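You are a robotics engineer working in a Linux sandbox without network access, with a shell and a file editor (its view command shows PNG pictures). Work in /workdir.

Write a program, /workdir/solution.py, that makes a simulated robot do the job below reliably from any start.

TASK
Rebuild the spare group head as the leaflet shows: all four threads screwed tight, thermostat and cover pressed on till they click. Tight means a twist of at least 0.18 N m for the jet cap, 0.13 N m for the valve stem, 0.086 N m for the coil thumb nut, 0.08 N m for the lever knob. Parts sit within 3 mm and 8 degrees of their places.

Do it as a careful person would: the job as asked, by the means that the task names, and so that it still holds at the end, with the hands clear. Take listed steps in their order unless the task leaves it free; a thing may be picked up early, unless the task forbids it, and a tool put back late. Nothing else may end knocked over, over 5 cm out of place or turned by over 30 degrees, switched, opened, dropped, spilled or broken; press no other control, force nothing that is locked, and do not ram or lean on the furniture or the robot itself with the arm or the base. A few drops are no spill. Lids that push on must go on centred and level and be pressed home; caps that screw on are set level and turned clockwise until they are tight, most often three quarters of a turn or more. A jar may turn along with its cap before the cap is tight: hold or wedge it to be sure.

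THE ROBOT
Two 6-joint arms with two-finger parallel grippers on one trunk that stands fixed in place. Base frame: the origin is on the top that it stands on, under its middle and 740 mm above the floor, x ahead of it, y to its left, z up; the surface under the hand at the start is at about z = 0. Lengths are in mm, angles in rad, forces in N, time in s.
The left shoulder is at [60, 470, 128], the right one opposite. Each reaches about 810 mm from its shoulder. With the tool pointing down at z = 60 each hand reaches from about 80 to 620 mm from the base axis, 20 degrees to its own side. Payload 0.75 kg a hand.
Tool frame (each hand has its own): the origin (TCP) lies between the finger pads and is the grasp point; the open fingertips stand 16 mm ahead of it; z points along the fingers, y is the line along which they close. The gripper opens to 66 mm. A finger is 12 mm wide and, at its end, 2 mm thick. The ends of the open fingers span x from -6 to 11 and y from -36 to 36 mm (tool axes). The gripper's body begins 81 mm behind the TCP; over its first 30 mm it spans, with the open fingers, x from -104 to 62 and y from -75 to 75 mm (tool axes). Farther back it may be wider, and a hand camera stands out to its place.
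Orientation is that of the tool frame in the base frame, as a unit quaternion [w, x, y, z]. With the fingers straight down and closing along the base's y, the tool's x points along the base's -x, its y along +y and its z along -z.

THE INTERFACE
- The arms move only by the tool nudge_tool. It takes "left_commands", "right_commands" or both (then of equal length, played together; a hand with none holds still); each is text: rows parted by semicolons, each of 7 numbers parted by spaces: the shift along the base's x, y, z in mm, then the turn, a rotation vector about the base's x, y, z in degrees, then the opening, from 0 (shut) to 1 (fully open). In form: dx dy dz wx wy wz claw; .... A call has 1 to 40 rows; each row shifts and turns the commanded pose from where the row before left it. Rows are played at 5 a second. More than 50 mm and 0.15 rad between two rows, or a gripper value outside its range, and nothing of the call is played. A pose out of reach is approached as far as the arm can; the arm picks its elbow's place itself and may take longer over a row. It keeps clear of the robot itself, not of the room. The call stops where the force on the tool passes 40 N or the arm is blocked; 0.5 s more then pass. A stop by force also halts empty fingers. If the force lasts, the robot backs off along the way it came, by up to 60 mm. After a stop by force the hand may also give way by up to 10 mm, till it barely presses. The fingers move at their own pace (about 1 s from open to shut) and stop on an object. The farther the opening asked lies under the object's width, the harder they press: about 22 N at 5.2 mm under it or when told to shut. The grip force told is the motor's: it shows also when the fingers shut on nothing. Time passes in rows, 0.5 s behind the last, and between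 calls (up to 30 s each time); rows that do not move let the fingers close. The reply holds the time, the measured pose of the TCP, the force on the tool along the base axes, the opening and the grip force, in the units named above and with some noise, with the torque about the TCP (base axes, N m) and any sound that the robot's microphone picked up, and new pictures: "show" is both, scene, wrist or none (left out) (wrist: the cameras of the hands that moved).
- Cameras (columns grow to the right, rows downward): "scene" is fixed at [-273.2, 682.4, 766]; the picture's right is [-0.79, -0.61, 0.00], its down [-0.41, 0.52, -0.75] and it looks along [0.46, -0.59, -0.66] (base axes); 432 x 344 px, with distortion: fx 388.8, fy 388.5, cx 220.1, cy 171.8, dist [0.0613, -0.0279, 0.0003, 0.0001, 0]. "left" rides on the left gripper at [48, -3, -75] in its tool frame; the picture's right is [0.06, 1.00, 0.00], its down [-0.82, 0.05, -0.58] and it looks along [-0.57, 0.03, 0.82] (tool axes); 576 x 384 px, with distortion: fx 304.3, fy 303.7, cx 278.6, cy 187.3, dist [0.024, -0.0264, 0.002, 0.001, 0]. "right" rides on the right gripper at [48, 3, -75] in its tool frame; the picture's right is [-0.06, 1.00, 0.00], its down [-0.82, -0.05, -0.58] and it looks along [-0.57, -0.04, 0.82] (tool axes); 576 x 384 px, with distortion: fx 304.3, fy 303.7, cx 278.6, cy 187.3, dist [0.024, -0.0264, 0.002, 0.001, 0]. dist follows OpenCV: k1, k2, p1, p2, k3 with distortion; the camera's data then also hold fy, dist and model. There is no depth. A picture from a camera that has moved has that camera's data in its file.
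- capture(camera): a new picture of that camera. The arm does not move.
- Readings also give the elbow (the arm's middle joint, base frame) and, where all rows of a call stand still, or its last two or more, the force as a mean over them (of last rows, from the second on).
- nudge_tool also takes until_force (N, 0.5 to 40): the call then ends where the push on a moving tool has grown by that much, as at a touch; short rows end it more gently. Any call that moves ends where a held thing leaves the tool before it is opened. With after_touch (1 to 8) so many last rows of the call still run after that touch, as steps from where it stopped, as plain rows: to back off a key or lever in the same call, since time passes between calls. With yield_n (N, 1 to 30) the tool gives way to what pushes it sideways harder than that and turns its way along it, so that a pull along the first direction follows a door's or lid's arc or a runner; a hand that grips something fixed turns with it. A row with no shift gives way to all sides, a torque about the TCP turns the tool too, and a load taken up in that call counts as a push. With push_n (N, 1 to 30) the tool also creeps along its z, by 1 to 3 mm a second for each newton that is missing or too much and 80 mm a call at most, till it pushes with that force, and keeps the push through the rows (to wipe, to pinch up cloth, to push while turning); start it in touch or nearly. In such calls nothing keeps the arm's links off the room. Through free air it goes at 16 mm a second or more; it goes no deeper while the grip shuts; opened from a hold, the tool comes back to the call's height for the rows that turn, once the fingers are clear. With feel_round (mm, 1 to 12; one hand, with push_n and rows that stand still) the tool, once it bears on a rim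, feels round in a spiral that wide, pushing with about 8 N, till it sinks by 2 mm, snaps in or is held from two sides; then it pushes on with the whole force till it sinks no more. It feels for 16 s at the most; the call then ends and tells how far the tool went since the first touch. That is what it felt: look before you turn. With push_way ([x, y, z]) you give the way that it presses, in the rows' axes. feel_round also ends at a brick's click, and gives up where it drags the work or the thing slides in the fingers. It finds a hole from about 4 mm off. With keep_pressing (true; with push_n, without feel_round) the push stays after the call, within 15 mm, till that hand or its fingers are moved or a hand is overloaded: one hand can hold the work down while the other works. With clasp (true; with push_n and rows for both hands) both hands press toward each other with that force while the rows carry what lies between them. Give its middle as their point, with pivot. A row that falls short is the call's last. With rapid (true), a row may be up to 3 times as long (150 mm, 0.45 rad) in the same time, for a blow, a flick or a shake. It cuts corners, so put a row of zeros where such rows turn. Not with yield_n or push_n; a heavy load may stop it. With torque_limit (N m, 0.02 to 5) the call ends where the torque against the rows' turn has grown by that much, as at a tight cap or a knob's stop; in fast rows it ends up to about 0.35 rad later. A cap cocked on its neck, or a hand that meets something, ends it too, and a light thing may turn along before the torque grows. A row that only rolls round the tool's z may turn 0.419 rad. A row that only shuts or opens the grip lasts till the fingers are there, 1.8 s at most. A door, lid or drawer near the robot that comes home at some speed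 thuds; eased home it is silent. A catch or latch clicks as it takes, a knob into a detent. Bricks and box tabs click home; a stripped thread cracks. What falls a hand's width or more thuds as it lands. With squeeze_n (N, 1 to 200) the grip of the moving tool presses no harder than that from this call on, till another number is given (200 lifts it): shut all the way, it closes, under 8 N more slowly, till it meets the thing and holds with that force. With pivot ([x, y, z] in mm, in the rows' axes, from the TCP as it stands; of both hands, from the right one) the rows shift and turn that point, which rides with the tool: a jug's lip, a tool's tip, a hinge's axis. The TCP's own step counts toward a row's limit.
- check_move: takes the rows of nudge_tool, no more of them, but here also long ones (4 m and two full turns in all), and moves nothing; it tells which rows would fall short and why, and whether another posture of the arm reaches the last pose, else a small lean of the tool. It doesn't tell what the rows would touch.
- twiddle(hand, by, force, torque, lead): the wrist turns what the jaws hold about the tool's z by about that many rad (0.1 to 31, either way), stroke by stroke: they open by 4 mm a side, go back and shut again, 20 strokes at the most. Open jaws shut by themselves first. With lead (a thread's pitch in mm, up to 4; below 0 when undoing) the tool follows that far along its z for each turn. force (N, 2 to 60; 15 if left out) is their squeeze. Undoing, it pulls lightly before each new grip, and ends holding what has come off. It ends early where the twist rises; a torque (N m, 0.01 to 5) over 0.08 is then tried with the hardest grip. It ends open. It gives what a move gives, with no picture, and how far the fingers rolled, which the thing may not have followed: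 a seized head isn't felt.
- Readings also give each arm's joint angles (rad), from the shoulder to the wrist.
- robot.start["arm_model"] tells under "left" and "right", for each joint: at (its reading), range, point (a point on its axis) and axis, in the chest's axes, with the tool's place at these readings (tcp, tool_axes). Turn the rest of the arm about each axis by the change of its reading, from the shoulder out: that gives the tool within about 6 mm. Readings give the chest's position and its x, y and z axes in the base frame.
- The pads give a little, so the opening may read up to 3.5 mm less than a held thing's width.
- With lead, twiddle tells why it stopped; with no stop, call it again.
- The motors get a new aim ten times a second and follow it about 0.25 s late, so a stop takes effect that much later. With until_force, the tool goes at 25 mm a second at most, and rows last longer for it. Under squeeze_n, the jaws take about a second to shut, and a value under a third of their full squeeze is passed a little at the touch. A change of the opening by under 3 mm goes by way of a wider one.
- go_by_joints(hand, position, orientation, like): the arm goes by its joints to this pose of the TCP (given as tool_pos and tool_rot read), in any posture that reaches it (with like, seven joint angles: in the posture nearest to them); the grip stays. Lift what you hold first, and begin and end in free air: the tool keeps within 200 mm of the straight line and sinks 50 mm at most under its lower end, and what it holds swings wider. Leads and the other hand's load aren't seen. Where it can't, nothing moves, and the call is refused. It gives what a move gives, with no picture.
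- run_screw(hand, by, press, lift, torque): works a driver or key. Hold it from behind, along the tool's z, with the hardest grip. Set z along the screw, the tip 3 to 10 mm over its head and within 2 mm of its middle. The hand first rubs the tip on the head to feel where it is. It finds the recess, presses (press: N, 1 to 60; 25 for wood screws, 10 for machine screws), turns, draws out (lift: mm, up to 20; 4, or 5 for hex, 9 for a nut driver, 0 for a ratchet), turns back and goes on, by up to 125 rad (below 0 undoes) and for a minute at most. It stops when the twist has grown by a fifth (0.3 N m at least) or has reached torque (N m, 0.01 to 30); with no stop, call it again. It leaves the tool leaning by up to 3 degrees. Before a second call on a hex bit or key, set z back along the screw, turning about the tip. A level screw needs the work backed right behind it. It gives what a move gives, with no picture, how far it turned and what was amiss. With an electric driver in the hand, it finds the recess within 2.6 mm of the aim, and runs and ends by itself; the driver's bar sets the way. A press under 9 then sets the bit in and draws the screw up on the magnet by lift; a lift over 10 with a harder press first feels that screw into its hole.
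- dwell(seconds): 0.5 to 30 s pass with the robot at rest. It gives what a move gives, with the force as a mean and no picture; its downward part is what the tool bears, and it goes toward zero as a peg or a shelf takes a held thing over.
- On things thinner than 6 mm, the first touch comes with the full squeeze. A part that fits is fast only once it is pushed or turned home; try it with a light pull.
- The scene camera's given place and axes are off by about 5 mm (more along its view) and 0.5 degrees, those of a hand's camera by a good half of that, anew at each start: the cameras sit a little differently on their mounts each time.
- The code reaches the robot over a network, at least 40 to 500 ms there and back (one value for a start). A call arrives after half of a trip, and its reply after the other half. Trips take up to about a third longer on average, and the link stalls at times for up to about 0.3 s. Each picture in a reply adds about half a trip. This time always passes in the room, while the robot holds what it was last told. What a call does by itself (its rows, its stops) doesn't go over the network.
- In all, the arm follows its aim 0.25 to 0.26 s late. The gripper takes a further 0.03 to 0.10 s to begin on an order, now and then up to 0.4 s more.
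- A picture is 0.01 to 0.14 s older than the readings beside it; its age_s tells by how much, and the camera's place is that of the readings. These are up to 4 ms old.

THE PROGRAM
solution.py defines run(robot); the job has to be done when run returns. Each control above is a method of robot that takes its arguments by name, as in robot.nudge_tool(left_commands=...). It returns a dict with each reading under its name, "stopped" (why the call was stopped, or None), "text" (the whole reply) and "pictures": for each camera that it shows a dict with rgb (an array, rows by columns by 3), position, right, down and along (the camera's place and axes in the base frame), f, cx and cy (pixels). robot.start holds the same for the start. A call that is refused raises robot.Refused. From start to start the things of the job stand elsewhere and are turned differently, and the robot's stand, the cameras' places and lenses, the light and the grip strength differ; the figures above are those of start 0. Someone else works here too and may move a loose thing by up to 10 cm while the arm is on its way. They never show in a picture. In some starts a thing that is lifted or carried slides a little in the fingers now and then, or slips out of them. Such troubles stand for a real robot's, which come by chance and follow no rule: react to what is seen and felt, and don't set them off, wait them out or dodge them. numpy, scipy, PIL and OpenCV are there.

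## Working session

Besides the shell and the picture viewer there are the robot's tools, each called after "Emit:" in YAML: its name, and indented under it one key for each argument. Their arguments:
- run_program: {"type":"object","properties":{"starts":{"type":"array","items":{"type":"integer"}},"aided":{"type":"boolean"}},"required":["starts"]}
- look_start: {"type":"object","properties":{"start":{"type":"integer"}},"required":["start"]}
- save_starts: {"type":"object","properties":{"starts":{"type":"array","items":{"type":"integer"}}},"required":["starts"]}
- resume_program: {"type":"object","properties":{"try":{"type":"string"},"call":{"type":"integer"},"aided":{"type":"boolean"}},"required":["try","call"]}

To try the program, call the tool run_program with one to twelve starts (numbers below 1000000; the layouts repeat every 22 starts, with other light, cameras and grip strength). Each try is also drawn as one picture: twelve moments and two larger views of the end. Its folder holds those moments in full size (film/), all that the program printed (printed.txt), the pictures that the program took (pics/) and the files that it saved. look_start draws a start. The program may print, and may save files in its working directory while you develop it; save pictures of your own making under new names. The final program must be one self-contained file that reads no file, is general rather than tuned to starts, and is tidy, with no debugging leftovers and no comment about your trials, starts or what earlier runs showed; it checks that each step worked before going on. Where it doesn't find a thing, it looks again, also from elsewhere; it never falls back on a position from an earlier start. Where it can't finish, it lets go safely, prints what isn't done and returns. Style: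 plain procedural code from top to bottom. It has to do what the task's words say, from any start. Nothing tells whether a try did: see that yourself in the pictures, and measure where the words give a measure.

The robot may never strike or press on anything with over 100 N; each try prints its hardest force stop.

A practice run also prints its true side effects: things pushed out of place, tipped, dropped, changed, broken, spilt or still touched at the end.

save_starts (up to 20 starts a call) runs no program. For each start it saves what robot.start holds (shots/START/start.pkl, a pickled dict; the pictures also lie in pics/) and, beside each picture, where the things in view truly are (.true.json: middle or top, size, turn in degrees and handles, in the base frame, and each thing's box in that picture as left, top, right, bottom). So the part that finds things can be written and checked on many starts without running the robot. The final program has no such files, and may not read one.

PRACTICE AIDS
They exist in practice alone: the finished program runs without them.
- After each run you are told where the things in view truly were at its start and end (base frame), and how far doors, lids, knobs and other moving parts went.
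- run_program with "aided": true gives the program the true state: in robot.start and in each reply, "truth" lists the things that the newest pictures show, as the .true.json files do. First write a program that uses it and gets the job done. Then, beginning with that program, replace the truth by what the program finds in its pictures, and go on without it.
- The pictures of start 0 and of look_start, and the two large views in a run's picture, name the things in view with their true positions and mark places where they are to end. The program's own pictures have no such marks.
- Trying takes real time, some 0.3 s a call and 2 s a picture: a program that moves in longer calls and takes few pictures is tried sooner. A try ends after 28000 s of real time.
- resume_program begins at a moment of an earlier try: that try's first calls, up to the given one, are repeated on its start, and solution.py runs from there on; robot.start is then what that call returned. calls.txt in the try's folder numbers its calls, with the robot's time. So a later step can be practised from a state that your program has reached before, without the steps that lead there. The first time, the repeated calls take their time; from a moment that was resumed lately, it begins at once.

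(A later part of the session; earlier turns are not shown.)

```bash
cd /workdir; python3 -c "
import cv2,numpy as np,pickle
for i in range(20):
    d=pickle.load(open(f'shots/{i}/start.pkl','rb'))
    print(i,d['left_tool_pos'],d['right_tool_pos'],d['pictures']['scene']['position'],d['pictures']['scene']['f'],d['pictures']['left']['f'],d['pictures']['left']['cx'],d['pictures']['left']['cy'],d['pictures']['left']['rgb'].shape,d['chest position'])
im=cv2.imread('shots/14/pics/000_scene.png')
cv2.imwrite('v/a.png',cv2.resize(im[30:340,0:400],None,fx=4,fy=4,interpolation=cv2.INTER_CUBIC))
"
```

```text
0 [303.0, 396.7, 266.4] [395.7, -470.4, 204.7] [-273.2  682.4  766. ] 388.8 304.3 278.6 187.3 (384, 576, 3) [0.1, -0.1, 127.9]
1 [328.6, 456.0, 323.6] [396.3, -470.7, 204.6] [-264.5  583.3  939.6] 327.8 304.3 278.6 187.3 (384, 576, 3) [-0.1, -0.1, 128.0]
2 [277.9, 313.2, 337.4] [395.9, -469.8, 204.1] [-352.2  622.8  735.1] 374.0 304.3 278.6 187.3 (384, 576, 3) [-0.0, -0.0, 127.9]
3 [324.0, 455.3, 319.1] [395.8, -470.8, 204.6] [-411.4  786.1  573.1] 417.9 304.3 278.6 187.3 (384, 576, 3) [0.1, -0.0, 128.1]
4 [304.4, 363.6, 335.8] [396.1, -469.1, 204.7] [-290.3  590.   830.2] 327.7 304.3 278.6 187.3 (384, 576, 3) [-0.0, 0.2, 128.0]
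5 [285.8, 306.0, 338.6] [395.9, -470.3, 204.9] [-369.6  602.2  752.6] 372.4 304.3 278.6 187.3 (384, 576, 3) [0.1, 0.1, 128.0]
6 [274.7, 404.9, 281.3] [395.7, -469.4, 204.0] [-498.7  533.8  761.9] 429.6 304.3 278.6 187.3 (384, 576, 3) [0.1, -0.1, 128.1]
7 [329.1, 482.9, 311.7] [395.8, -470.8, 204.9] [-469.7  637.   780.6] 375.6 304.3 278.6 187.3 (384, 576, 3) [-0.1, -0.0, 127.9]
8 [315.5, 422.4, 256.9] [396.0, -470.1, 204.7] [-567.7  650.8  547.2] 419.6 304.3 278.6 187.3 (384, 576, 3) [-0.1, -0.1, 127.9]
9 [268.5, 416.5, 298.8] [395.6, -470.0, 204.7] [-441.9  663.1  680.1] 434.7 304.3 278.6 187.3 (384, 576, 3) [0.0, -0.0, 127.9]
10 [322.8, 411.3, 287.8] [395.7, -470.6, 204.5] [-227.9  500.5  975.3] 309.7 304.3 278.6 187.3 (384, 576, 3) [0.2, 0.1, 128.0]
11 [265.7, 402.7, 298.4] [395.8, -469.9, 204.9] [-651.3  540.2  521.7] 458.4 304.3 278.6 187.3 (384, 576, 3) [-0.0, -0.2, 128.0]
12 [389.3, 435.0, 294.3] [395.9, -471.1, 204.4] [-276.8  642.2  866.6] 355.3 304.3 278.6 187.3 (384, 576, 3) [0.3, 0.1, 127.9]
13 [319.2, 463.6, 275.4] [395.9, -469.8, 205.2] [-481.6  500.9  869.9] 396.2 304.3 278.6 187.3 (384, 576, 3) [-0.1, -0.0, 127.8]
14 [298.4, 379.6, 258.8] [396.1, -470.4, 204.4] [-531.7  611.3  587.1] 458.4 304.3 278.6 187.3 (384, 576, 3) [-0.1, -0.0, 128.0]
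15 [294.0, 355.3, 341.3] [395.7, -469.4, 204.5] [-216.3  703.8  728.1] 378.6 304.3 278.6 187.3 (384, 576, 3) [-0.1, -0.1, 128.0]
16 [330.0, 474.2, 267.7] [396.0, -470.3, 205.1] [-246.4  442.7 1446.5] 448.7 304.3 278.6 187.3 (384, 576, 3) [0.1, 0.2, 128.2]
17 [379.2, 441.3, 282.7] [396.2, -470.3, 205.2] [-509.8  604.6  716.1] 458.2 304.3 278.6 187.3 (384, 576, 3) [-0.1, 0.0, 128.1]
18 [370.1, 468.3, 262.5] [396.0, -469.9, 204.5] [-450.4  706.4  694.1] 384.7 304.3 278.6 187.3 (384, 576, 3) [0.1, -0.1, 128.0]
19 [283.2, 393.3, 290.9] [395.7, -470.2, 204.3] [-385.4  463.4  903.4] 328.7 304.3 278.6 187.3 (384, 576, 3) [0.1, -0.2, 127.9]
```

```bash
cd /workdir; cat > geo.py <<'E'
import numpy as np, cv2
def ray(p,u,v):
    K=np.array([[p['f'],0,p['cx']],[0,p['fy'],p['cy']],[0,0,1]],float)
    x,y=cv2.undistortPoints(np.array([[[u,v]]],float),K,np.array(p['dist'],float))[0,0]
    return np.array(p['right'])*x+np.array(p['down'])*y+np.array(p['along'])
def onz(p,u,v,z):
    d=ray(p,u,v); o=np.array(p['position']); return o+d*(z-o[2])/d[2]
def proj(p,X):
    X=np.atleast_2d(np.array(X,float))-np.array(p['position'])
    R=np.array([p['right'],p['down'],p['along']])
    K=np.array([[p['f'],0,p['cx']],[0,p['fy'],p['cy']],[0,0,1]],float)
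    return cv2.projectPoints(X@R.T,np.zeros(3),np.zeros(3),K,np.array(p['dist'],float))[0][:,0]
E
python3 -c "
from geo import *
import json
p=json.load(open('shots/0/pics/000_scene.json'))
for u,v in [(525,555),(728,392),(900,650),(655,960),(817,767),(570,620),(365,757),(718,432),(990,553),(1080,450),(637,592),(765,662),(880,543)]: print(u,v,onz(p,u/3,v/3,0).round(),onz(p,u/3,v/3,8).round())
for z in (150,180,200,220): print(z,onz(p,618/3,132/3,z).round(),onz(p,295/3,293/3,z).round())
"
```

```text
525 555 [323. 124.  -0.] [317. 129.   8.]
728 392 [ 324. -212.    0.] [ 318. -203.    8.]
900 650 [-18.  11.   0.] [-21.  18.   8.]
655 960 [-24. 367.   0.] [-26. 370.   8.]
817 767 [-27. 161.   0.] [-29. 167.   8.]
570 620 [233. 161.   0.] [228. 167.   8.]
365 757 [264. 374.   0.] [259. 377.   8.]
718 432 [ 290. -145.    0.] [ 284. -137.    8.]
990 553 [ -25. -150.    0.] [ -27. -141.    8.]
1080 450 [ -28. -352.    0.] [ -31. -341.    8.]
637 592 [208.  97.   0.] [203. 103.   8.]
765 662 [67. 95.  0.] [ 64. 102.   8.]
880 543 [ 65. -98.  -0.] [ 61. -90.   8.]
150 [ 639. -407.  150.] [649.  92. 150.]
180 [ 594. -354.  180.] [604. 121. 180.]
200 [ 565. -319.  200.] [574. 140. 200.]
220 [ 535. -283.  220.] [544. 159. 220.]
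```

```bash
cd /workdir; cat > lib0.py <<'E'
import numpy as np, cv2, pickle, time, os
from scipy.spatial.transform import Rotation as Rot
DOWN=np.array([[-1.,0,0],[0,1,0],[0,0,-1]])
def Rq(q): return Rot.from_quat([q[1],q[2],q[3],q[0]]).as_matrix()
def Rv(v): return Rot.from_rotvec(np.radians(v)).as_matrix()
def logR(R): return np.degrees(Rot.from_matrix(R).as_rotvec())
S={}
def init(robot):
    S['r']=robot; S['last']=robot.start; S['log']=[]
    for h in('left','right'):
        S[h]=dict(p=np.array(robot.start[h+'_tool_pos'],float),R=Rq(robot.start[h+'_tool_rot']),g=robot.start[h+'_grip_width']/66)
        S[h]['g']=min(1,S[h]['g'])
def pose(h): return np.array(S['last'][h+'_tool_pos'],float),Rq(S['last'][h+'_tool_rot'])
def go(h,p=None,R=None,g=None,step=35,hold=0,show=None,**kw):
    a=S[h]
    p=a['p'] if p is None else np.array(p,float); R=a['R'] if R is None else R; g=a['g'] if g is None else g
    d=p-a['p']; w=logR(R@a['R'].T)
    n=int(max(1,np.ceil(np.linalg.norm(d)/step),np.ceil(np.linalg.norm(w)/7)))
    rows=[' '.join('%.3f'%x for x in [*(d/n),*(w/n),g])]*n+['0 0 0 0 0 0 %.3f'%g]*hold
    if show: kw['show']=show
    r=S['r'].nudge_tool(**{h+'_commands':';'.join(rows)},**kw)
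    a.update(p=p,R=R,g=g); S['last']=r
    pm,Rm=pose(h)
    print(h,'t',r['clock'],'cmd',p.round(1),'err',(pm-p).round(1),logR(Rm@R.T).round(1),'F',r[h+'_ft_force'],r['stopped'])
    return r
E
cat lib0.py - > solution.py <<'E'
def run(robot):
    init(robot)
    print(os.getcwd(), os.listdir('.'))
    T=Rv([0,-25,0])@DOWN
    r=go('left',[250,300,260],T); print(r['text']); print(r.keys())
    for y in (150,40):
        for x,z in ((340,235),(300,160),(265,105)):
            go('left',[x,y,z],T,hold=2,show='wrist')
    go('left',[250,150,200],DOWN,hold=2,show='both')
    go('left',[250,350,260],DOWN,hold=2,show='both')
    go('right',[250,-300,260],T)
    for y in (-150,-50):
        for x,z in ((340,235),(300,160),(270,115)):
            go('right',[x,y,z],T,hold=2,show='wrist')
    go('right',[250,-150,200],DOWN,hold=2,show='both')
E
```

```text
(no output)
```

Emit:
run_program:
  starts: [0]
  aided: true

```text
start 0: the program ran to its end; ended at 32 s after 17 calls; force stops 0; side effects: none; picture: runs/003_start0/film.png
truly, at the start (base frame, mm): spare group head middle [143.0, 5.0, 50.0], turned -90.0 degrees; red seal middle [12.0, 239.0, 17.0], turned -90.0 degrees; red seal middle [12.0, 187.0, 17.0], turned -90.0 degrees; brass jet middle [12.0, 291.0, 19.0], turned -90.0 degrees; mesh strainer middle [12.0, 343.0, 16.0], turned -90.0 degrees; valve plunger middle [68.0, 291.0, 25.0], turned -90.0 degrees; valve spring middle [68.0, 239.0, 15.0], turned -90.0 degrees; heater cartridge middle [124.0, 343.0, 27.0], turned -90.0 degrees; heater cartridge middle [124.0, 291.0, 27.0], turned -90.0 degrees; temperature probe middle [124.0, 239.0, 28.0], turned -90.0 degrees; chrome jacket middle [220.0, -245.0, 48.0], turned -90.0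 degrees; jet cap middle [68.0, 343.0, 23.0], turned -90.0 degrees; valve stem middle [68.0, 187.0, 38.0], turned -90.0 degrees; safety thermostat middle [124.0, 187.0, 18.0], turned -90.0 degrees; coil thumb nut middle [190.0, 210.0, 14.0], turned -90.0 degrees; group cover middle [62.0, -231.0, 25.0], turned -90.0 degrees
truly, at the end (base frame, mm): spare group head middle [143.0, 5.0, 50.0], turned -90.0 degrees; red seal middle [12.0, 239.0, 17.0], turned -90.0 degrees; red seal middle [12.0, 187.0, 17.0], turned -90.0 degrees; brass jet middle [12.0, 291.0, 19.0], turned -90.0 degrees; mesh strainer middle [12.0, 343.0, 16.0], turned -90.0 degrees; valve plunger middle [68.0, 291.0, 25.0], turned -90.0 degrees; valve spring middle [68.0, 239.0, 15.0], turned -90.0 degrees; heater cartridge middle [124.0, 343.0, 27.0], turned -90.0 degrees; heater cartridge middle [124.0, 291.0, 27.0], turned -90.0 degrees; temperature probe middle [124.0, 239.0, 28.0], turned -90.0 degrees; chrome jacket middle [220.0, -245.0, 48.0], turned -90.0 degrees; jet cap middle [68.0, 343.0, 23.0], turned -90.0 degrees; valve stem middle [68.0, 187.0, 38.0], turned -90.0 degrees; safety thermostat middle [124.0, 187.0, 18.0], turned -90.0 degrees; coil thumb nut middle [190.0, 210.0, 14.0], turned -90.0 degrees; group cover middle [62.0, -231.0, 25.0], turned -90.0 degrees
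1.421, 1.023]
left_elbow: [8.6, 548.8, 419.7]
right_tool_pos: [395.7, -470.1, 204.7]
right_tool_rot: [-0.005, -0.001, 1.0, -0.001]
right_ft_force: [1.5, -0.2, -0.4]
right_torque: [-0.03, 0.02, 0.01]
right_grip_width: 65.9
right_gripper_force: 0.0
right_joint angles: [0.0, -0.068, 0.0, 1.728, -0.002, 1.492, -0.003]
right_elbow: [98.3, -468.4, 429.2]
left joints allow a turn about the tool's z of: [4.014, -1.92]
chest position: [0.1, -0.1, 127.9]
chest axes: [[1.0, 0.0, 0.0], [0.0, 1.0, 0.0], [0.0, 0.0, 1.0]]
dict_keys(['stopped', 'text', 'clock', 'left_tool_pos', 'left_tool_rot', 'left_ft_force', 'left_torque', 'left_grip_width', 'left_gripper_force', 'left_joint angles', 'left_elbow', 'right_tool_pos', 'right_tool_rot', 'right_ft_force', 'right_torque', 'right_grip_width', 'right_gripper_force', 'right_joint angles', 'right_elbow', "left joints allow a turn about the tool's z of", 'chest position', 'chest axes', 'truth', 'pictures'])
left t 3.6 cmd [340. 150. 235.] err [-2.7  3.1 -2.5] [ 0.5  0.  -0.2] F [-2.0, 3.0, -1.6] None
left t 5.3 cmd [300. 150. 160.] err [ 0.8 -0.5 -5. ] [ 0.9  0.  -0.2] F [1.2, -1.9, 1.0] None
left t 6.8 cmd [265. 150. 105.] err [ 1.7 -0.4  3.1] [-0.1 -0.5 -0.1] F [-0.2, -0.8, 1.8] None
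left t 9.1 cmd [340.  40. 235.] err [-1.   0.8 -3.8] [ 0.5 -0.4 -0.3] F [-2.9, 5.1, -1.9] None
left t 10.8 cmd [300.  40. 160.] err [  1.1   0.1 -18.1] [ 2.1  0.4 -0.1] F [2.1, -4.8, 1.0] None
left t 12.3 cmd [265.  40. 105.] err [ 0.8  0.1 -8.3] [ 1.3 -0.1 -0.1] F [0.6, -3.2, 1.2] None
left t 14.3 cmd [250. 150. 200.] err [ 1.3 -2.4 -9.4] [ 1.3  0.  -0.2] F [0.8, -3.0, -0.9] None
left t 16.6 cmd [250. 350. 260.] err [ 3.4 -3.4 -0.8] [ 0.2 -0.2 -0.1] F [2.2, -1.7, 2.3] None
right t 18.8 cmd [ 250. -300.  260.] err [ 3.1  1.1 -2.3] [-0.7  0.  -0.1] F [1.6, 1.5, 0.3] None
right t 21.0 cmd [ 340. -150.  235.] err [ 0.  -2.9 -1.4] [-0.6 -0.3 -0. ] F [-0.8, -3.6, -1.8] None
right t 22.7 cmd [ 300. -150.  160.] err [ 1.1 -1.1 -7.6] [-1.6  0.2 -0.1] F [2.7, 3.5, 0.0] None
right t 24.2 cmd [ 270. -150.  115.] err [ 2.3 -2.8 -1.7] [-1.2 -0.3 -0.3] F [0.7, 2.5, 0.7] None
right t 26.2 cmd [340. -50. 235.] err [-3.5 -0.1 -1.1] [-0.7 -0.7  0.1] F [-1.8, -4.2, -2.4] None
right t 27.9 cmd [300. -50. 160.] err [  0.6  -0.5 -15.7] [-2.4  0.2 -0.2] F [1.7, 4.6, -0.5] None
right t 29.5 cmd [270. -50. 115.] err [ -0.2  -2.7 -12.7] [-2.3  0.  -0.3] F [1.7, 4.4, 0.1] None
right t 31.3 cmd [ 250. -150.  200.] err [ 0.3  0.3 -9.9] [-2.3  0.  -0.2] F [0.1, 0.5, -1.9] None
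```

```bash
cd /workdir; ls -R runs/003_start0 | head -80; head -30 runs/003_start0/printed.txt; cat runs/003_start0/calls.txt | cut -c1-250
```

```text
runs/003_start0:
calls.txt
film
film.png
pics
printed.txt
solution.py

runs/003_start0/film:
00_0s.png
01_5s.png
02_5s.png
03_11s.png
04_14s.png
05_17s.png
06_17s.png
07_23s.png
08_28s.png
09_31s.png
10_31s.png
11_32s.png

runs/003_start0/pics:
000_left.json
000_left.png
000_right.json
000_right.png
000_scene.json
000_scene.png
002_left.json
002_left.png
003_left.json
003_left.png
005_left.json
005_left.png
006_left.json
006_left.png
007_left.json
007_left.png
009_left.json
009_left.png
010_left.json
010_left.png
010_scene.json
010_scene.png
011_left.json
011_left.png
011_scene.json
011_scene.png
013_right.json
013_right.png
014_right.json
014_right.png
016_right.json
016_right.png
017_right.json
017_right.png
018_right.json
018_right.png
020_right.json
020_right.png
021_right.json
021_right.png
021_scene.json
021_scene.png
/workdir/runs/003_start0 ['.link', 'solution.py', 'printed.txt', 'pics']
left t 1.4 cmd [250. 300. 260.] err [ 1.4 -0.7 -2.2] [0.6 0.4 0.1] F [0.2, -2.4, 1.7] None
clock: 1.4
left_tool_pos: [251.4, 299.3, 257.8]
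left_tool_rot: [0.213, 0.0, 0.977, 0.005]
left_ft_force: [0.2, -2.4, 1.7]
left_torque: [0.05, 0.06, -0.02]
left_grip_width: 66.1
left_gripper_force: 0.1
left_joint angles: [1.009, -0.513, 0.0, 2.016, -0.368, 1.421, 1.023]
left_elbow: [8.6, 548.8, 419.7]
right_tool_pos: [395.7, -470.1, 204.7]
right_tool_rot: [-0.005, -0.001, 1.0, -0.001]
right_ft_force: [1.5, -0.2, -0.4]
right_torque: [-0.03, 0.02, 0.01]
right_grip_width: 65.9
right_gripper_force: 0.0
right_joint angles: [0.0, -0.068, 0.0, 1.728, -0.002, 1.492, -0.003]
right_elbow: [98.3, -468.4, 429.2]
left joints allow a turn about the tool's z of: [4.014, -1.92]
chest position: [0.1, -0.1, 127.9]
chest axes: [[1.0, 0.0, 0.0], [0.0, 1.0, 0.0], [0.0, 0.0, 1.0]]
dict_keys(['stopped', 'text', 'clock', 'left_tool_pos', 'left_tool_rot', 'left_ft_force', 'left_torque', 'left_grip_width', 'left_gripper_force', 'left_joint angles', 'left_elbow', 'right_tool_pos', 'right_tool_rot', 'right_ft_force', 'right_torque', 'right_grip_width', 'right_gripper_force', 'right_joint angles', 'right_elbow', "left joints allow a turn about the tool's z of", 'chest position', 'chest axes', 'truth', 'pictures'])
left t 3.6 cmd [340. 150. 235.] err [-2.7  3.1 -2.5] [ 0.5  0.  -0.2] F [-2.0, 3.0, -1.6] None
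left t 5.3 cmd [300. 150. 160.] err [ 0.8 -0.5 -5. ] [ 0.9  0.  -0.2] F [1.2, -1.9, 1.0] None
left t 6.8 cmd [265. 150. 105.] err [ 1.7 -0.4  3.1] [-0.1 -0.5 -0.1] F [-0.2, -0.8, 1.8] None
left t 9.1 cmd [340.  40. 235.] err [-1.   0.8 -3.8] [ 0.5 -0.4 -0.3] F [-2.9, 5.1, -1.9] None
left t 10.8 cmd [300.  40. 160.] err [  1.1   0.1 -18.1] [ 2.1  0.4 -0.1] F [2.1, -4.8, 1.0] None
left t 12.3 cmd [265.  40. 105.] err [ 0.8  0.1 -8.3] [ 1.3 -0.1 -0.1] F [0.6, -3.2, 1.2] None
left t 14.3 cmd [250. 150. 200.] err [ 1.3 -2.4 -9.4] [ 1.3  0.  -0.2] F [0.8, -3.0, -0.9] None
1 1.4 s nudge_tool
2 3.6 s nudge_tool
3 5.3 s nudge_tool
4 6.8 s nudge_tool
5 9.1 s nudge_tool
6 10.8 s nudge_tool
7 12.3 s nudge_tool
8 14.3 s nudge_tool
9 16.6 s nudge_tool
10 18.8 s nudge_tool
11 21.0 s nudge_tool
12 22.7 s nudge_tool
13 24.2 s nudge_tool
14 26.2 s nudge_tool
15 27.9 s nudge_tool
16 29.5 s nudge_tool
17 31.3 s nudge_tool
```

View /workdir/runs/003_start0/film.png

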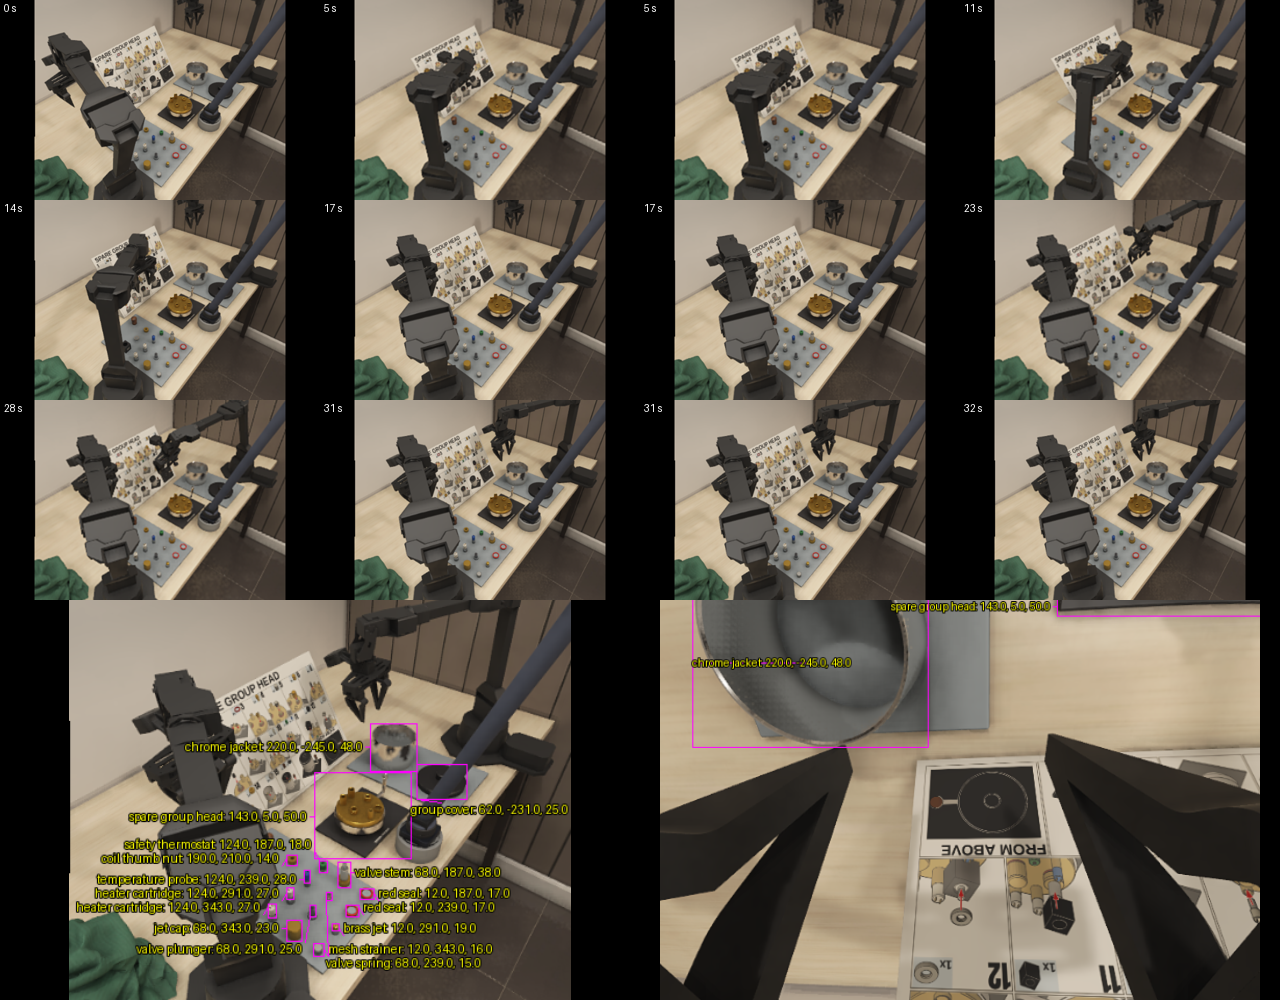

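```bash
cd /workdir; python3 -c "
import cv2,numpy as np
d='runs/003_start0/pics/'
def L(n): return cv2.resize(cv2.imread(d+n+'.png')[::-1,::-1],None,fx=1.4,fy=1.4,interpolation=cv2.INTER_CUBIC)
cv2.imwrite('v/a.png',np.vstack([np.hstack([L(a),L(b)]) for a,b in [('002_left','006_left'),('003_left','007_left'),('005_left','009_left')]]))
cv2.imwrite('v/b.png',np.vstack([np.hstack([L(b),L(a)]) for a,b in [('013_right','017_right'),('014_right','018_right'),('016_right','020_right')]]))
"
```

```text
(no output)
```

View /workdir/v/a.png

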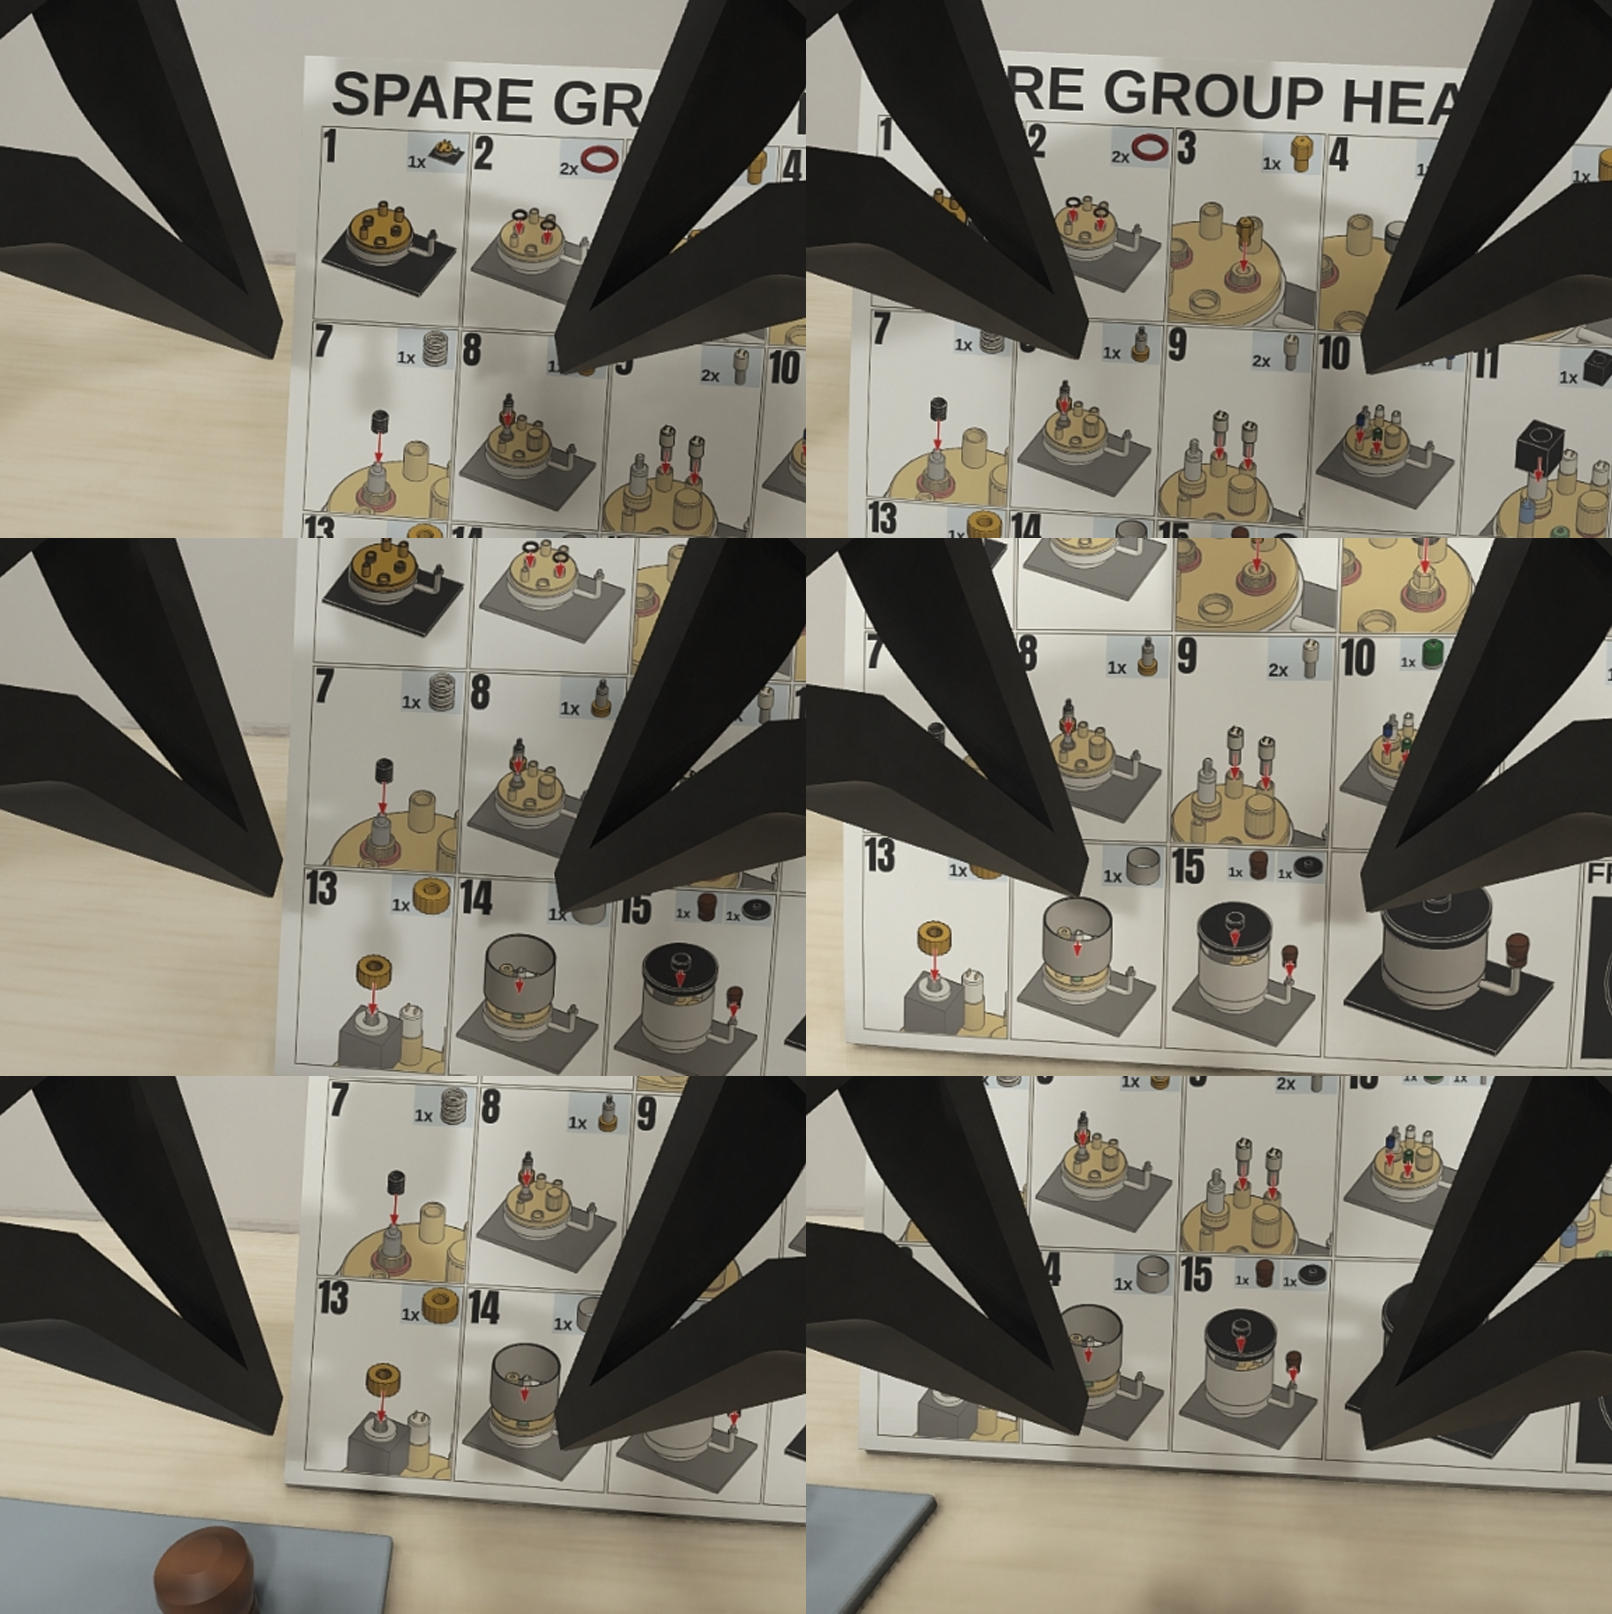

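View /workdir/v/b.png

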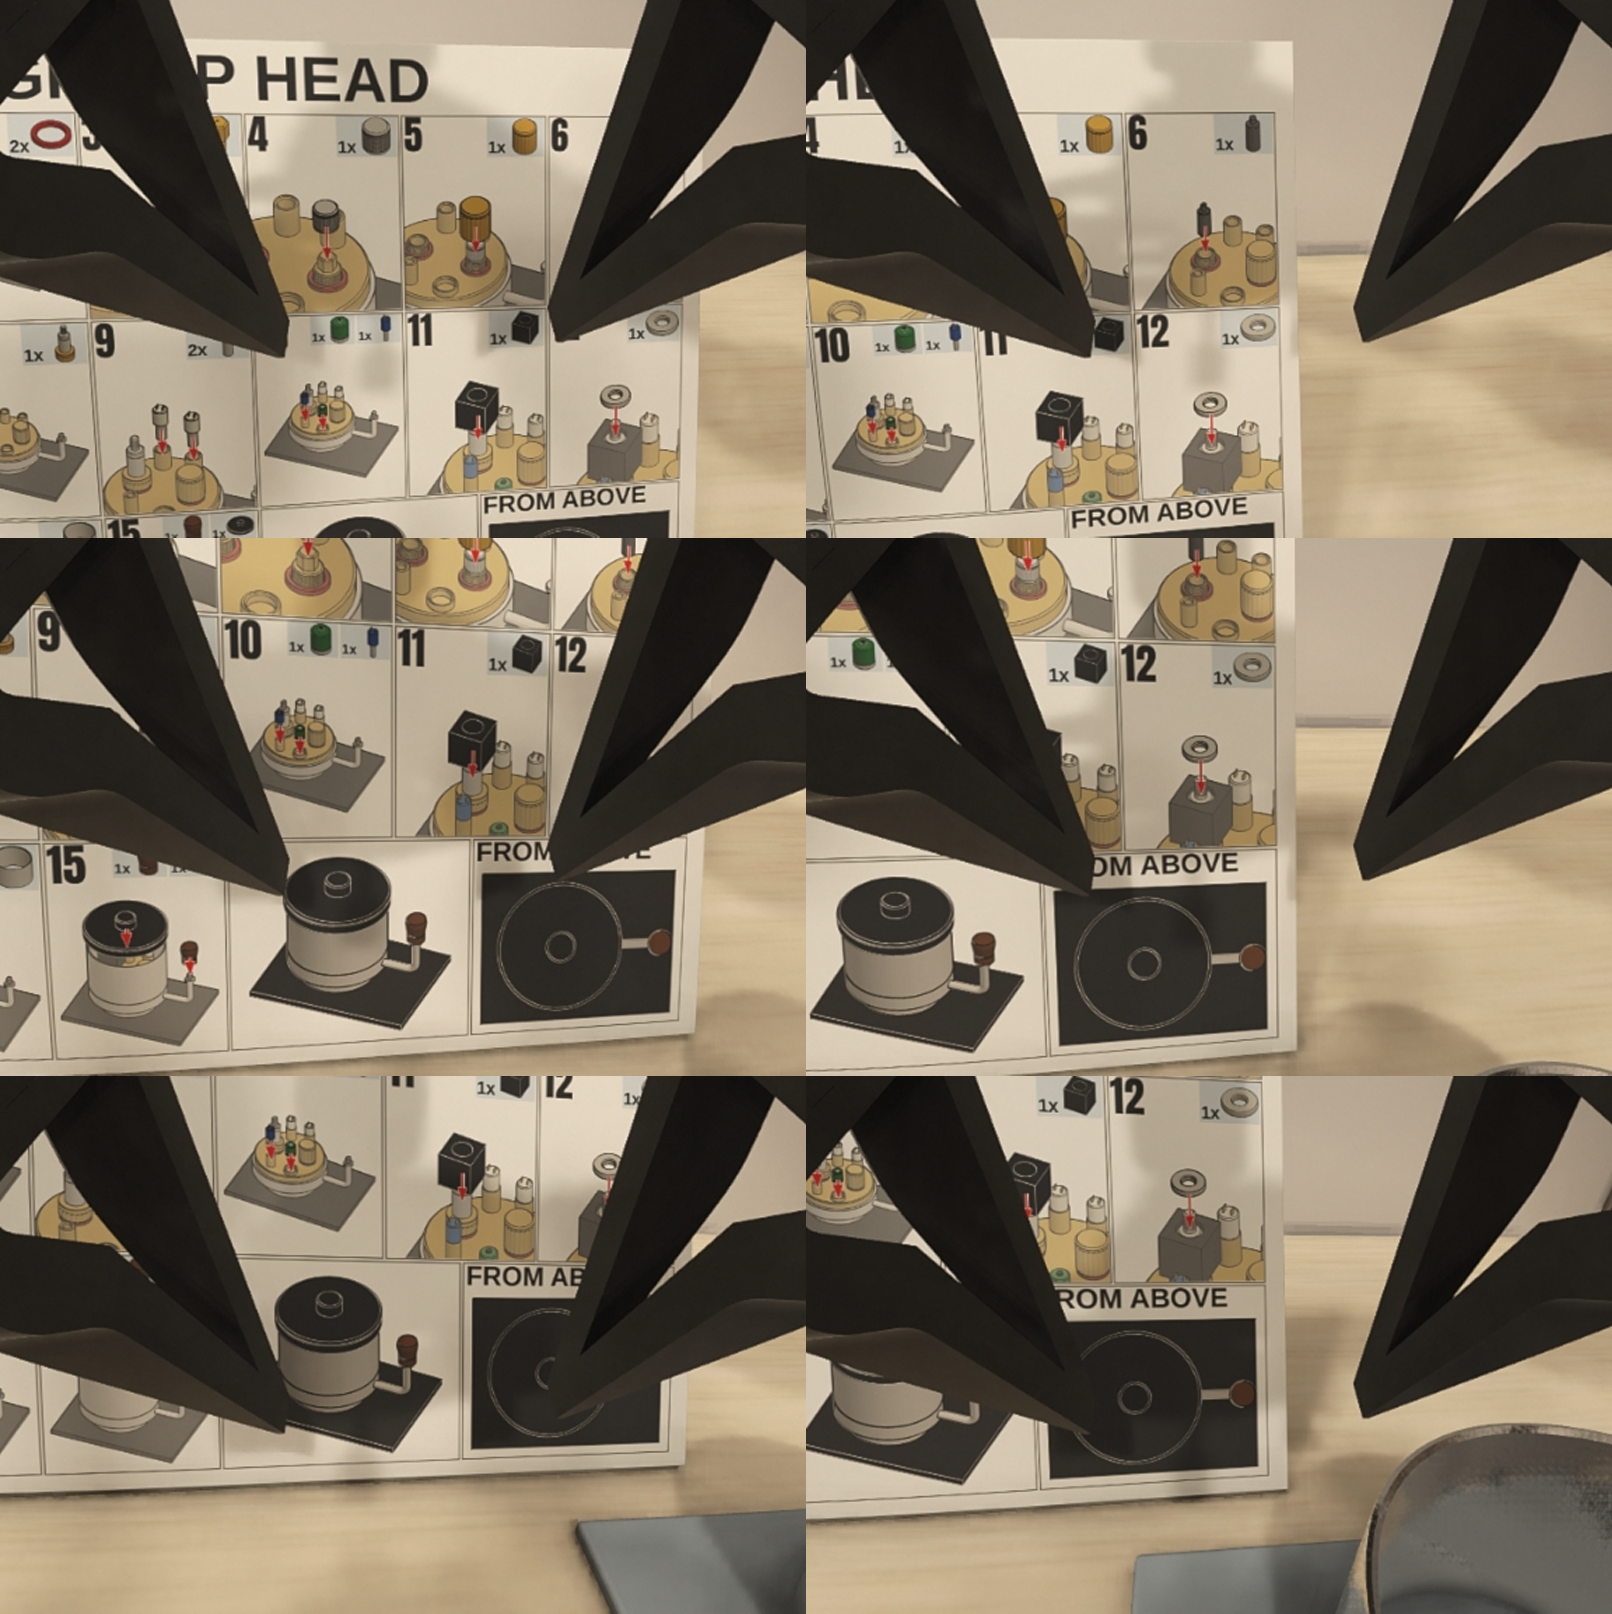

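```bash
cd /workdir
cat lib0.py - > solution.py <<'E'
def cam_at(h,target,dist,az,el,hold=2,g=None):
    """camera looks at target from azimuth az (direction of view), elevation el"""
    R=Rv([0,0,az])@Rv([0,-(55-el),0])@DOWN
    d=np.array([np.cos(np.radians(el))*np.cos(np.radians(az)),np.cos(np.radians(el))*np.sin(np.radians(az)),-np.sin(np.radians(el))])
    c=np.array(target)-d*dist
    p=c-R@np.array([48,-3 if h=='left' else 3,-75.])
    return go(h,p,R,g=g,hold=hold,show='wrist')
def run(robot):
    init(robot)
    L=[]
    def rec(r): L.append(r)
    go('left',[200,280,200],DOWN)
    for p in ([120,270,220],[40,270,160],[20,300,100],[20,210,100],[70,320,110],[70,215,120],[125,320,110],[125,215,110],[190,310,110],[190,235,110],[255,215,110]):
        rec(go('left',p,DOWN,hold=2,show='wrist'))
    go('left',[200,200,200],DOWN)
    H=[143,27,70]
    for az,el,d in ((0,55,190),(-45,55,170),(-90,55,170),(-90,75,170),(-90,35,180),(-90,15,200),(-135,55,170),(-180,55,170)):
        rec(cam_at('left',H,d,az,el))
    go('left',[200,250,250],Rv([0,0,-90])@DOWN)
    go('right',[250,-300,260],DOWN)
    for t,az,el,d in (([220,-245,60],0,55,230),([220,-245,60],90,55,230),([62,-231,30],90,55,200),([62,-231,30],90,30,200),(H,90,55,220),([143,-80,80],90,40,150),(H,90,20,260)):
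        rec(cam_at('right',t,d,az,el))
    pickle.dump(L,open('L.pkl','wb'))
E
```

```text
(no output)
```

Emit:
run_program:
  starts: [0]
  aided: true

```text
start 0: the program ran to its end; ended at 61 s after 30 calls; force stops 0; side effects: pressed on wallx- with the arm or base; picture: runs/004_start0/film.png
truly, at the start (base frame, mm): spare group head middle [143.0, 5.0, 50.0], turned -90.0 degrees; red seal middle [12.0, 239.0, 17.0], turned -90.0 degrees; red seal middle [12.0, 187.0, 17.0], turned -90.0 degrees; brass jet middle [12.0, 291.0, 19.0], turned -90.0 degrees; mesh strainer middle [12.0, 343.0, 16.0], turned -90.0 degrees; valve plunger middle [68.0, 291.0, 25.0], turned -90.0 degrees; valve spring middle [68.0, 239.0, 15.0], turned -90.0 degrees; heater cartridge middle [124.0, 343.0, 27.0], turned -90.0 degrees; heater cartridge middle [124.0, 291.0, 27.0], turned -90.0 degrees; temperature probe middle [124.0, 239.0, 28.0], turned -90.0 degrees; chrome jacket middle [220.0, -245.0, 48.0], turned -90.0 degrees; jet cap middle [68.0, 343.0, 23.0], turned -90.0 degrees; valve stem middle [68.0, 187.0, 38.0], turned -90.0 degrees; safety thermostat middle [124.0, 187.0, 18.0], turned -90.0 degrees; coil thumb nut middle [190.0, 210.0, 14.0], turned -90.0 degrees; group cover middle [62.0, -231.0, 25.0], turned -90.0 degrees
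truly, at the end (base frame, mm): spare group head middle [143.0, 5.0, 50.0], turned -90.0 degrees; red seal middle [12.0, 239.0, 17.0], turned -90.0 degrees; red seal middle [12.0, 187.0, 17.0], turned -90.0 degrees; brass jet middle [12.0, 291.0, 19.0], turned -90.0 degrees; mesh strainer middle [12.0, 343.0, 16.0], turned -90.0 degrees; valve plunger middle [68.0, 291.0, 25.0], turned -90.0 degrees; valve spring middle [68.0, 239.0, 15.0], turned -90.0 degrees; heater cartridge middle [124.0, 343.0, 27.0], turned -90.0 degrees; heater cartridge middle [124.0, 291.0, 27.0], turned -90.0 degrees; temperature probe middle [124.0, 239.0, 28.0], turned -90.0 degrees; solenoid coil middle [190.0, 333.0, 24.0], turned -90.0 degrees; thick washer middle [190.0, 270.0, 17.0], turned -90.0 degrees; chrome jacket middle [220.0, -245.0, 48.0], turned -90.0 degrees; jet cap middle [68.0, 343.0, 23.0], turned -90.0 degrees; valve stem middle [68.0, 187.0, 38.0], turned -90.0 degrees; safety thermostat middle [124.0, 187.0, 18.0], turned -90.0 degrees
9, 0.8] None
left t 11.9 cmd [ 70. 215. 120.] err [ 0.7  5.8 -0.9] [ 0.5 -0.6 -0.1] F [-0.1, 2.3, 0.0] None
left t 13.8 cmd [125. 320. 110.] err [ 0.3 -1.4  3.1] [ 0.1 -0.6 -0.1] F [0.3, -3.2, -0.6] None
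left t 15.4 cmd [125. 215. 110.] err [-1.3  5.8 -0.8] [ 0.6 -0.5 -0.1] F [-0.3, 2.7, 0.4] None
left t 17.3 cmd [190. 310. 110.] err [-1.3 -0.3 -0.8] [ 0.3 -0.3 -0.1] F [0.5, -2.2, 0.8] None
left t 19.0 cmd [190. 235. 110.] err [-3.4  7.2 -2. ] [ 0.6 -0.2 -0.1] F [-0.6, 1.8, 0.1] None
left t 20.4 cmd [255. 215. 110.] err [-2.2  4.2 -0.4] [ 0.2 -0.5 -0.1] F [-1.2, 2.1, -1.4] None
left t 21.9 cmd [200. 200. 200.] err [ 0.5  2.  -9.6] [ 1.5  0.3 -0.1] F [-0.5, 0.1, -1.6] None
left t 24.3 cmd [ 82.   30.  150.6] err [-2.8  3.3 -2.6] [ 0.3 -0.5 -0.1] F [-0.7, 3.5, -1.5] None
left t 26.8 cmd [110.1  64.1 134.3] err [ -2.5   0.2 -12. ] [ 1.6  0.1 -0. ] F [-0.1, -4.8, -0.5] None
left t 29.3 cmd [146.   76.5 134.3] err [ -1.8  -0.4 -11.3] [ 1.5  0.5 -0. ] F [0.6, -2.8, -0.6] None
left t 31.0 cmd [146.   51.5 147.3] err [-0.4  3.2 -1.7] [-0.1  0.8  0.2] F [-0.2, 5.7, -0.5] None
left t 33.2 cmd [146.  103.7 119.2] err [-2.1  0.9 -6.8] [ 1.2  0.4 -0.2] F [-0.2, -2.6, -0.2] None
left t 34.9 cmd [146.  135.2  95.2] err [-3.6  0.7 -4.4] [ 0.9  0.8 -0.5] F [1.0, -2.7, -0.1] None
left t 37.8 cmd [180.1  59.9 134.3] err [-0.6  3.8 -3. ] [0.5 0.9 0.3] F [0.1, 3.8, -2.0] None
left t 40.2 cmd [192.5  24.  134.3] err [-1.5  3.7 -3.3] [1.4 1.  0.1] F [-0.5, 1.4, 0.0] None
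left t 43.5 cmd [200. 250. 250.] err [ 1.6 -2.9 -1.7] [ 0.1  0.7 -0.6] F [1.2, -2.7, 1.4] None
right t 45.5 cmd [ 250. -300.  260.] err [ 2.6 -0.5 -4.3] [-1.   0.8 -0.1] F [0.2, -0.3, -1.1] None
right t 47.5 cmd [ 136.1 -248.   173.4] err [ 3.2 -0.2  2.9] [-1.  -0.5 -0.1] F [0.1, 2.2, 2.2] None
right t 51.3 cmd [ 223.  -328.9  173.4] err [-1.6 -1.9  1.2] [ 0.4  0.7 -0.2] F [-1.2, -0.6, -0.3] None
right t 53.4 cmd [  65.  -297.7  118.8] err [-1.5  0.5  5.2] [ 0.7  0.2 -0.2] F [0.3, 0.9, 1.4] None
right t 55.1 cmd [  65.  -329.    82.3] err [-4.  -8.   1.3] [-6.6  1.8  0.9] F [0.8, -0.9, -0.6] stopped in row 6 (right hand): the arm was blocked (upper arm on something outside); the commanded pose is now the measured one
right t 58.0 cmd [146.  -51.2 175.2] err [-1.4  0.8  3.8] [-3.7  0.3  0.6] F [-0.8, -3.6, -1.9] None
right t 59.6 cmd [ 146.  -129.1  116.4] err [-2.9  4.  -2.4] [-5.1  0.4  0.6] F [0.5, 3.5, 0.6] None
right t 61.3 cmd [ 146. -135.  125.] err [-2.9  3.8 -0.1] [-5.1  0.3  0.8] F [0.5, 3.5, 0.3] None
```

```bash
cd /workdir; cat > mont.py <<'E'
import sys,cv2,numpy as np,glob,os
def mont(ims,cols,out,s=1.0):
    ims=[cv2.resize(i,None,fx=s,fy=s,interpolation=cv2.INTER_CUBIC if s>1 else cv2.INTER_AREA) if s!=1 else i for i in ims]
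    h=max(i.shape[0] for i in ims); w=max(i.shape[1] for i in ims)
    ims=[cv2.copyMakeBorder(i,0,h-i.shape[0],0,w-i.shape[1],cv2.BORDER_CONSTANT) for i in ims]
    while len(ims)%cols: ims.append(ims[0]*0)
    cv2.imwrite(out,np.vstack([np.hstack(ims[i:i+cols]) for i in range(0,len(ims),cols)]))
E
python3 -c "
from mont import *
import pickle
L=pickle.load(open('runs/004_start0/L.pkl','rb'))
ims=[list(r['pictures'].values())[0]['rgb'][::-1,::-1,::-1].copy() for r in L]
print(len(ims))
mont(ims[:6],2,'v/a.png',1.4)
mont(ims[6:12],2,'v/b.png',1.4)
mont(ims[12:18],2,'v/c.png',1.4)
mont(ims[18:],3,'v/d.png',1)
"; grep cmd runs/004_start0/printed.txt | head -8
```

```text
26
left t 1.6 cmd [200. 280. 200.] err [1.9 1.6 0.3] [ 0.1 -0.2 -0.1] F [0.0, -1.5, 1.3] None
left t 3.2 cmd [120. 270. 220.] err [ 0.1 -0.2 -2.4] [ 0.7 -0.3 -0.3] F [0.3, -1.3, -0.6] None
left t 4.9 cmd [ 40. 270. 160.] err [ 0.5 -0.1  2.9] [-0.2 -0.6 -0.1] F [0.3, -0.4, 1.6] None
left t 6.3 cmd [ 20. 300. 100.] err [ 1.8 -0.4  1.6] [ 0.6 -0.8 -0.1] F [-0.7, -2.8, 1.0] None
left t 8.0 cmd [ 20. 210. 100.] err [0.3 4.4 0.8] [ 0.5 -0.7  0. ] F [-0.5, 3.1, -0.1] None
left t 10.0 cmd [ 70. 320. 110.] err [0.6 0.4 1.3] [ 0.1 -0.7  0. ] F [0.0, -2.9, 0.8] None
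left t 11.9 cmd [ 70. 215. 120.] err [ 0.7  5.8 -0.9] [ 0.5 -0.6 -0.1] F [-0.1, 2.3, 0.0] None
left t 13.8 cmd [125. 320. 110.] err [ 0.3 -1.4  3.1] [ 0.1 -0.6 -0.1] F [0.3, -3.2, -0.6] None
```

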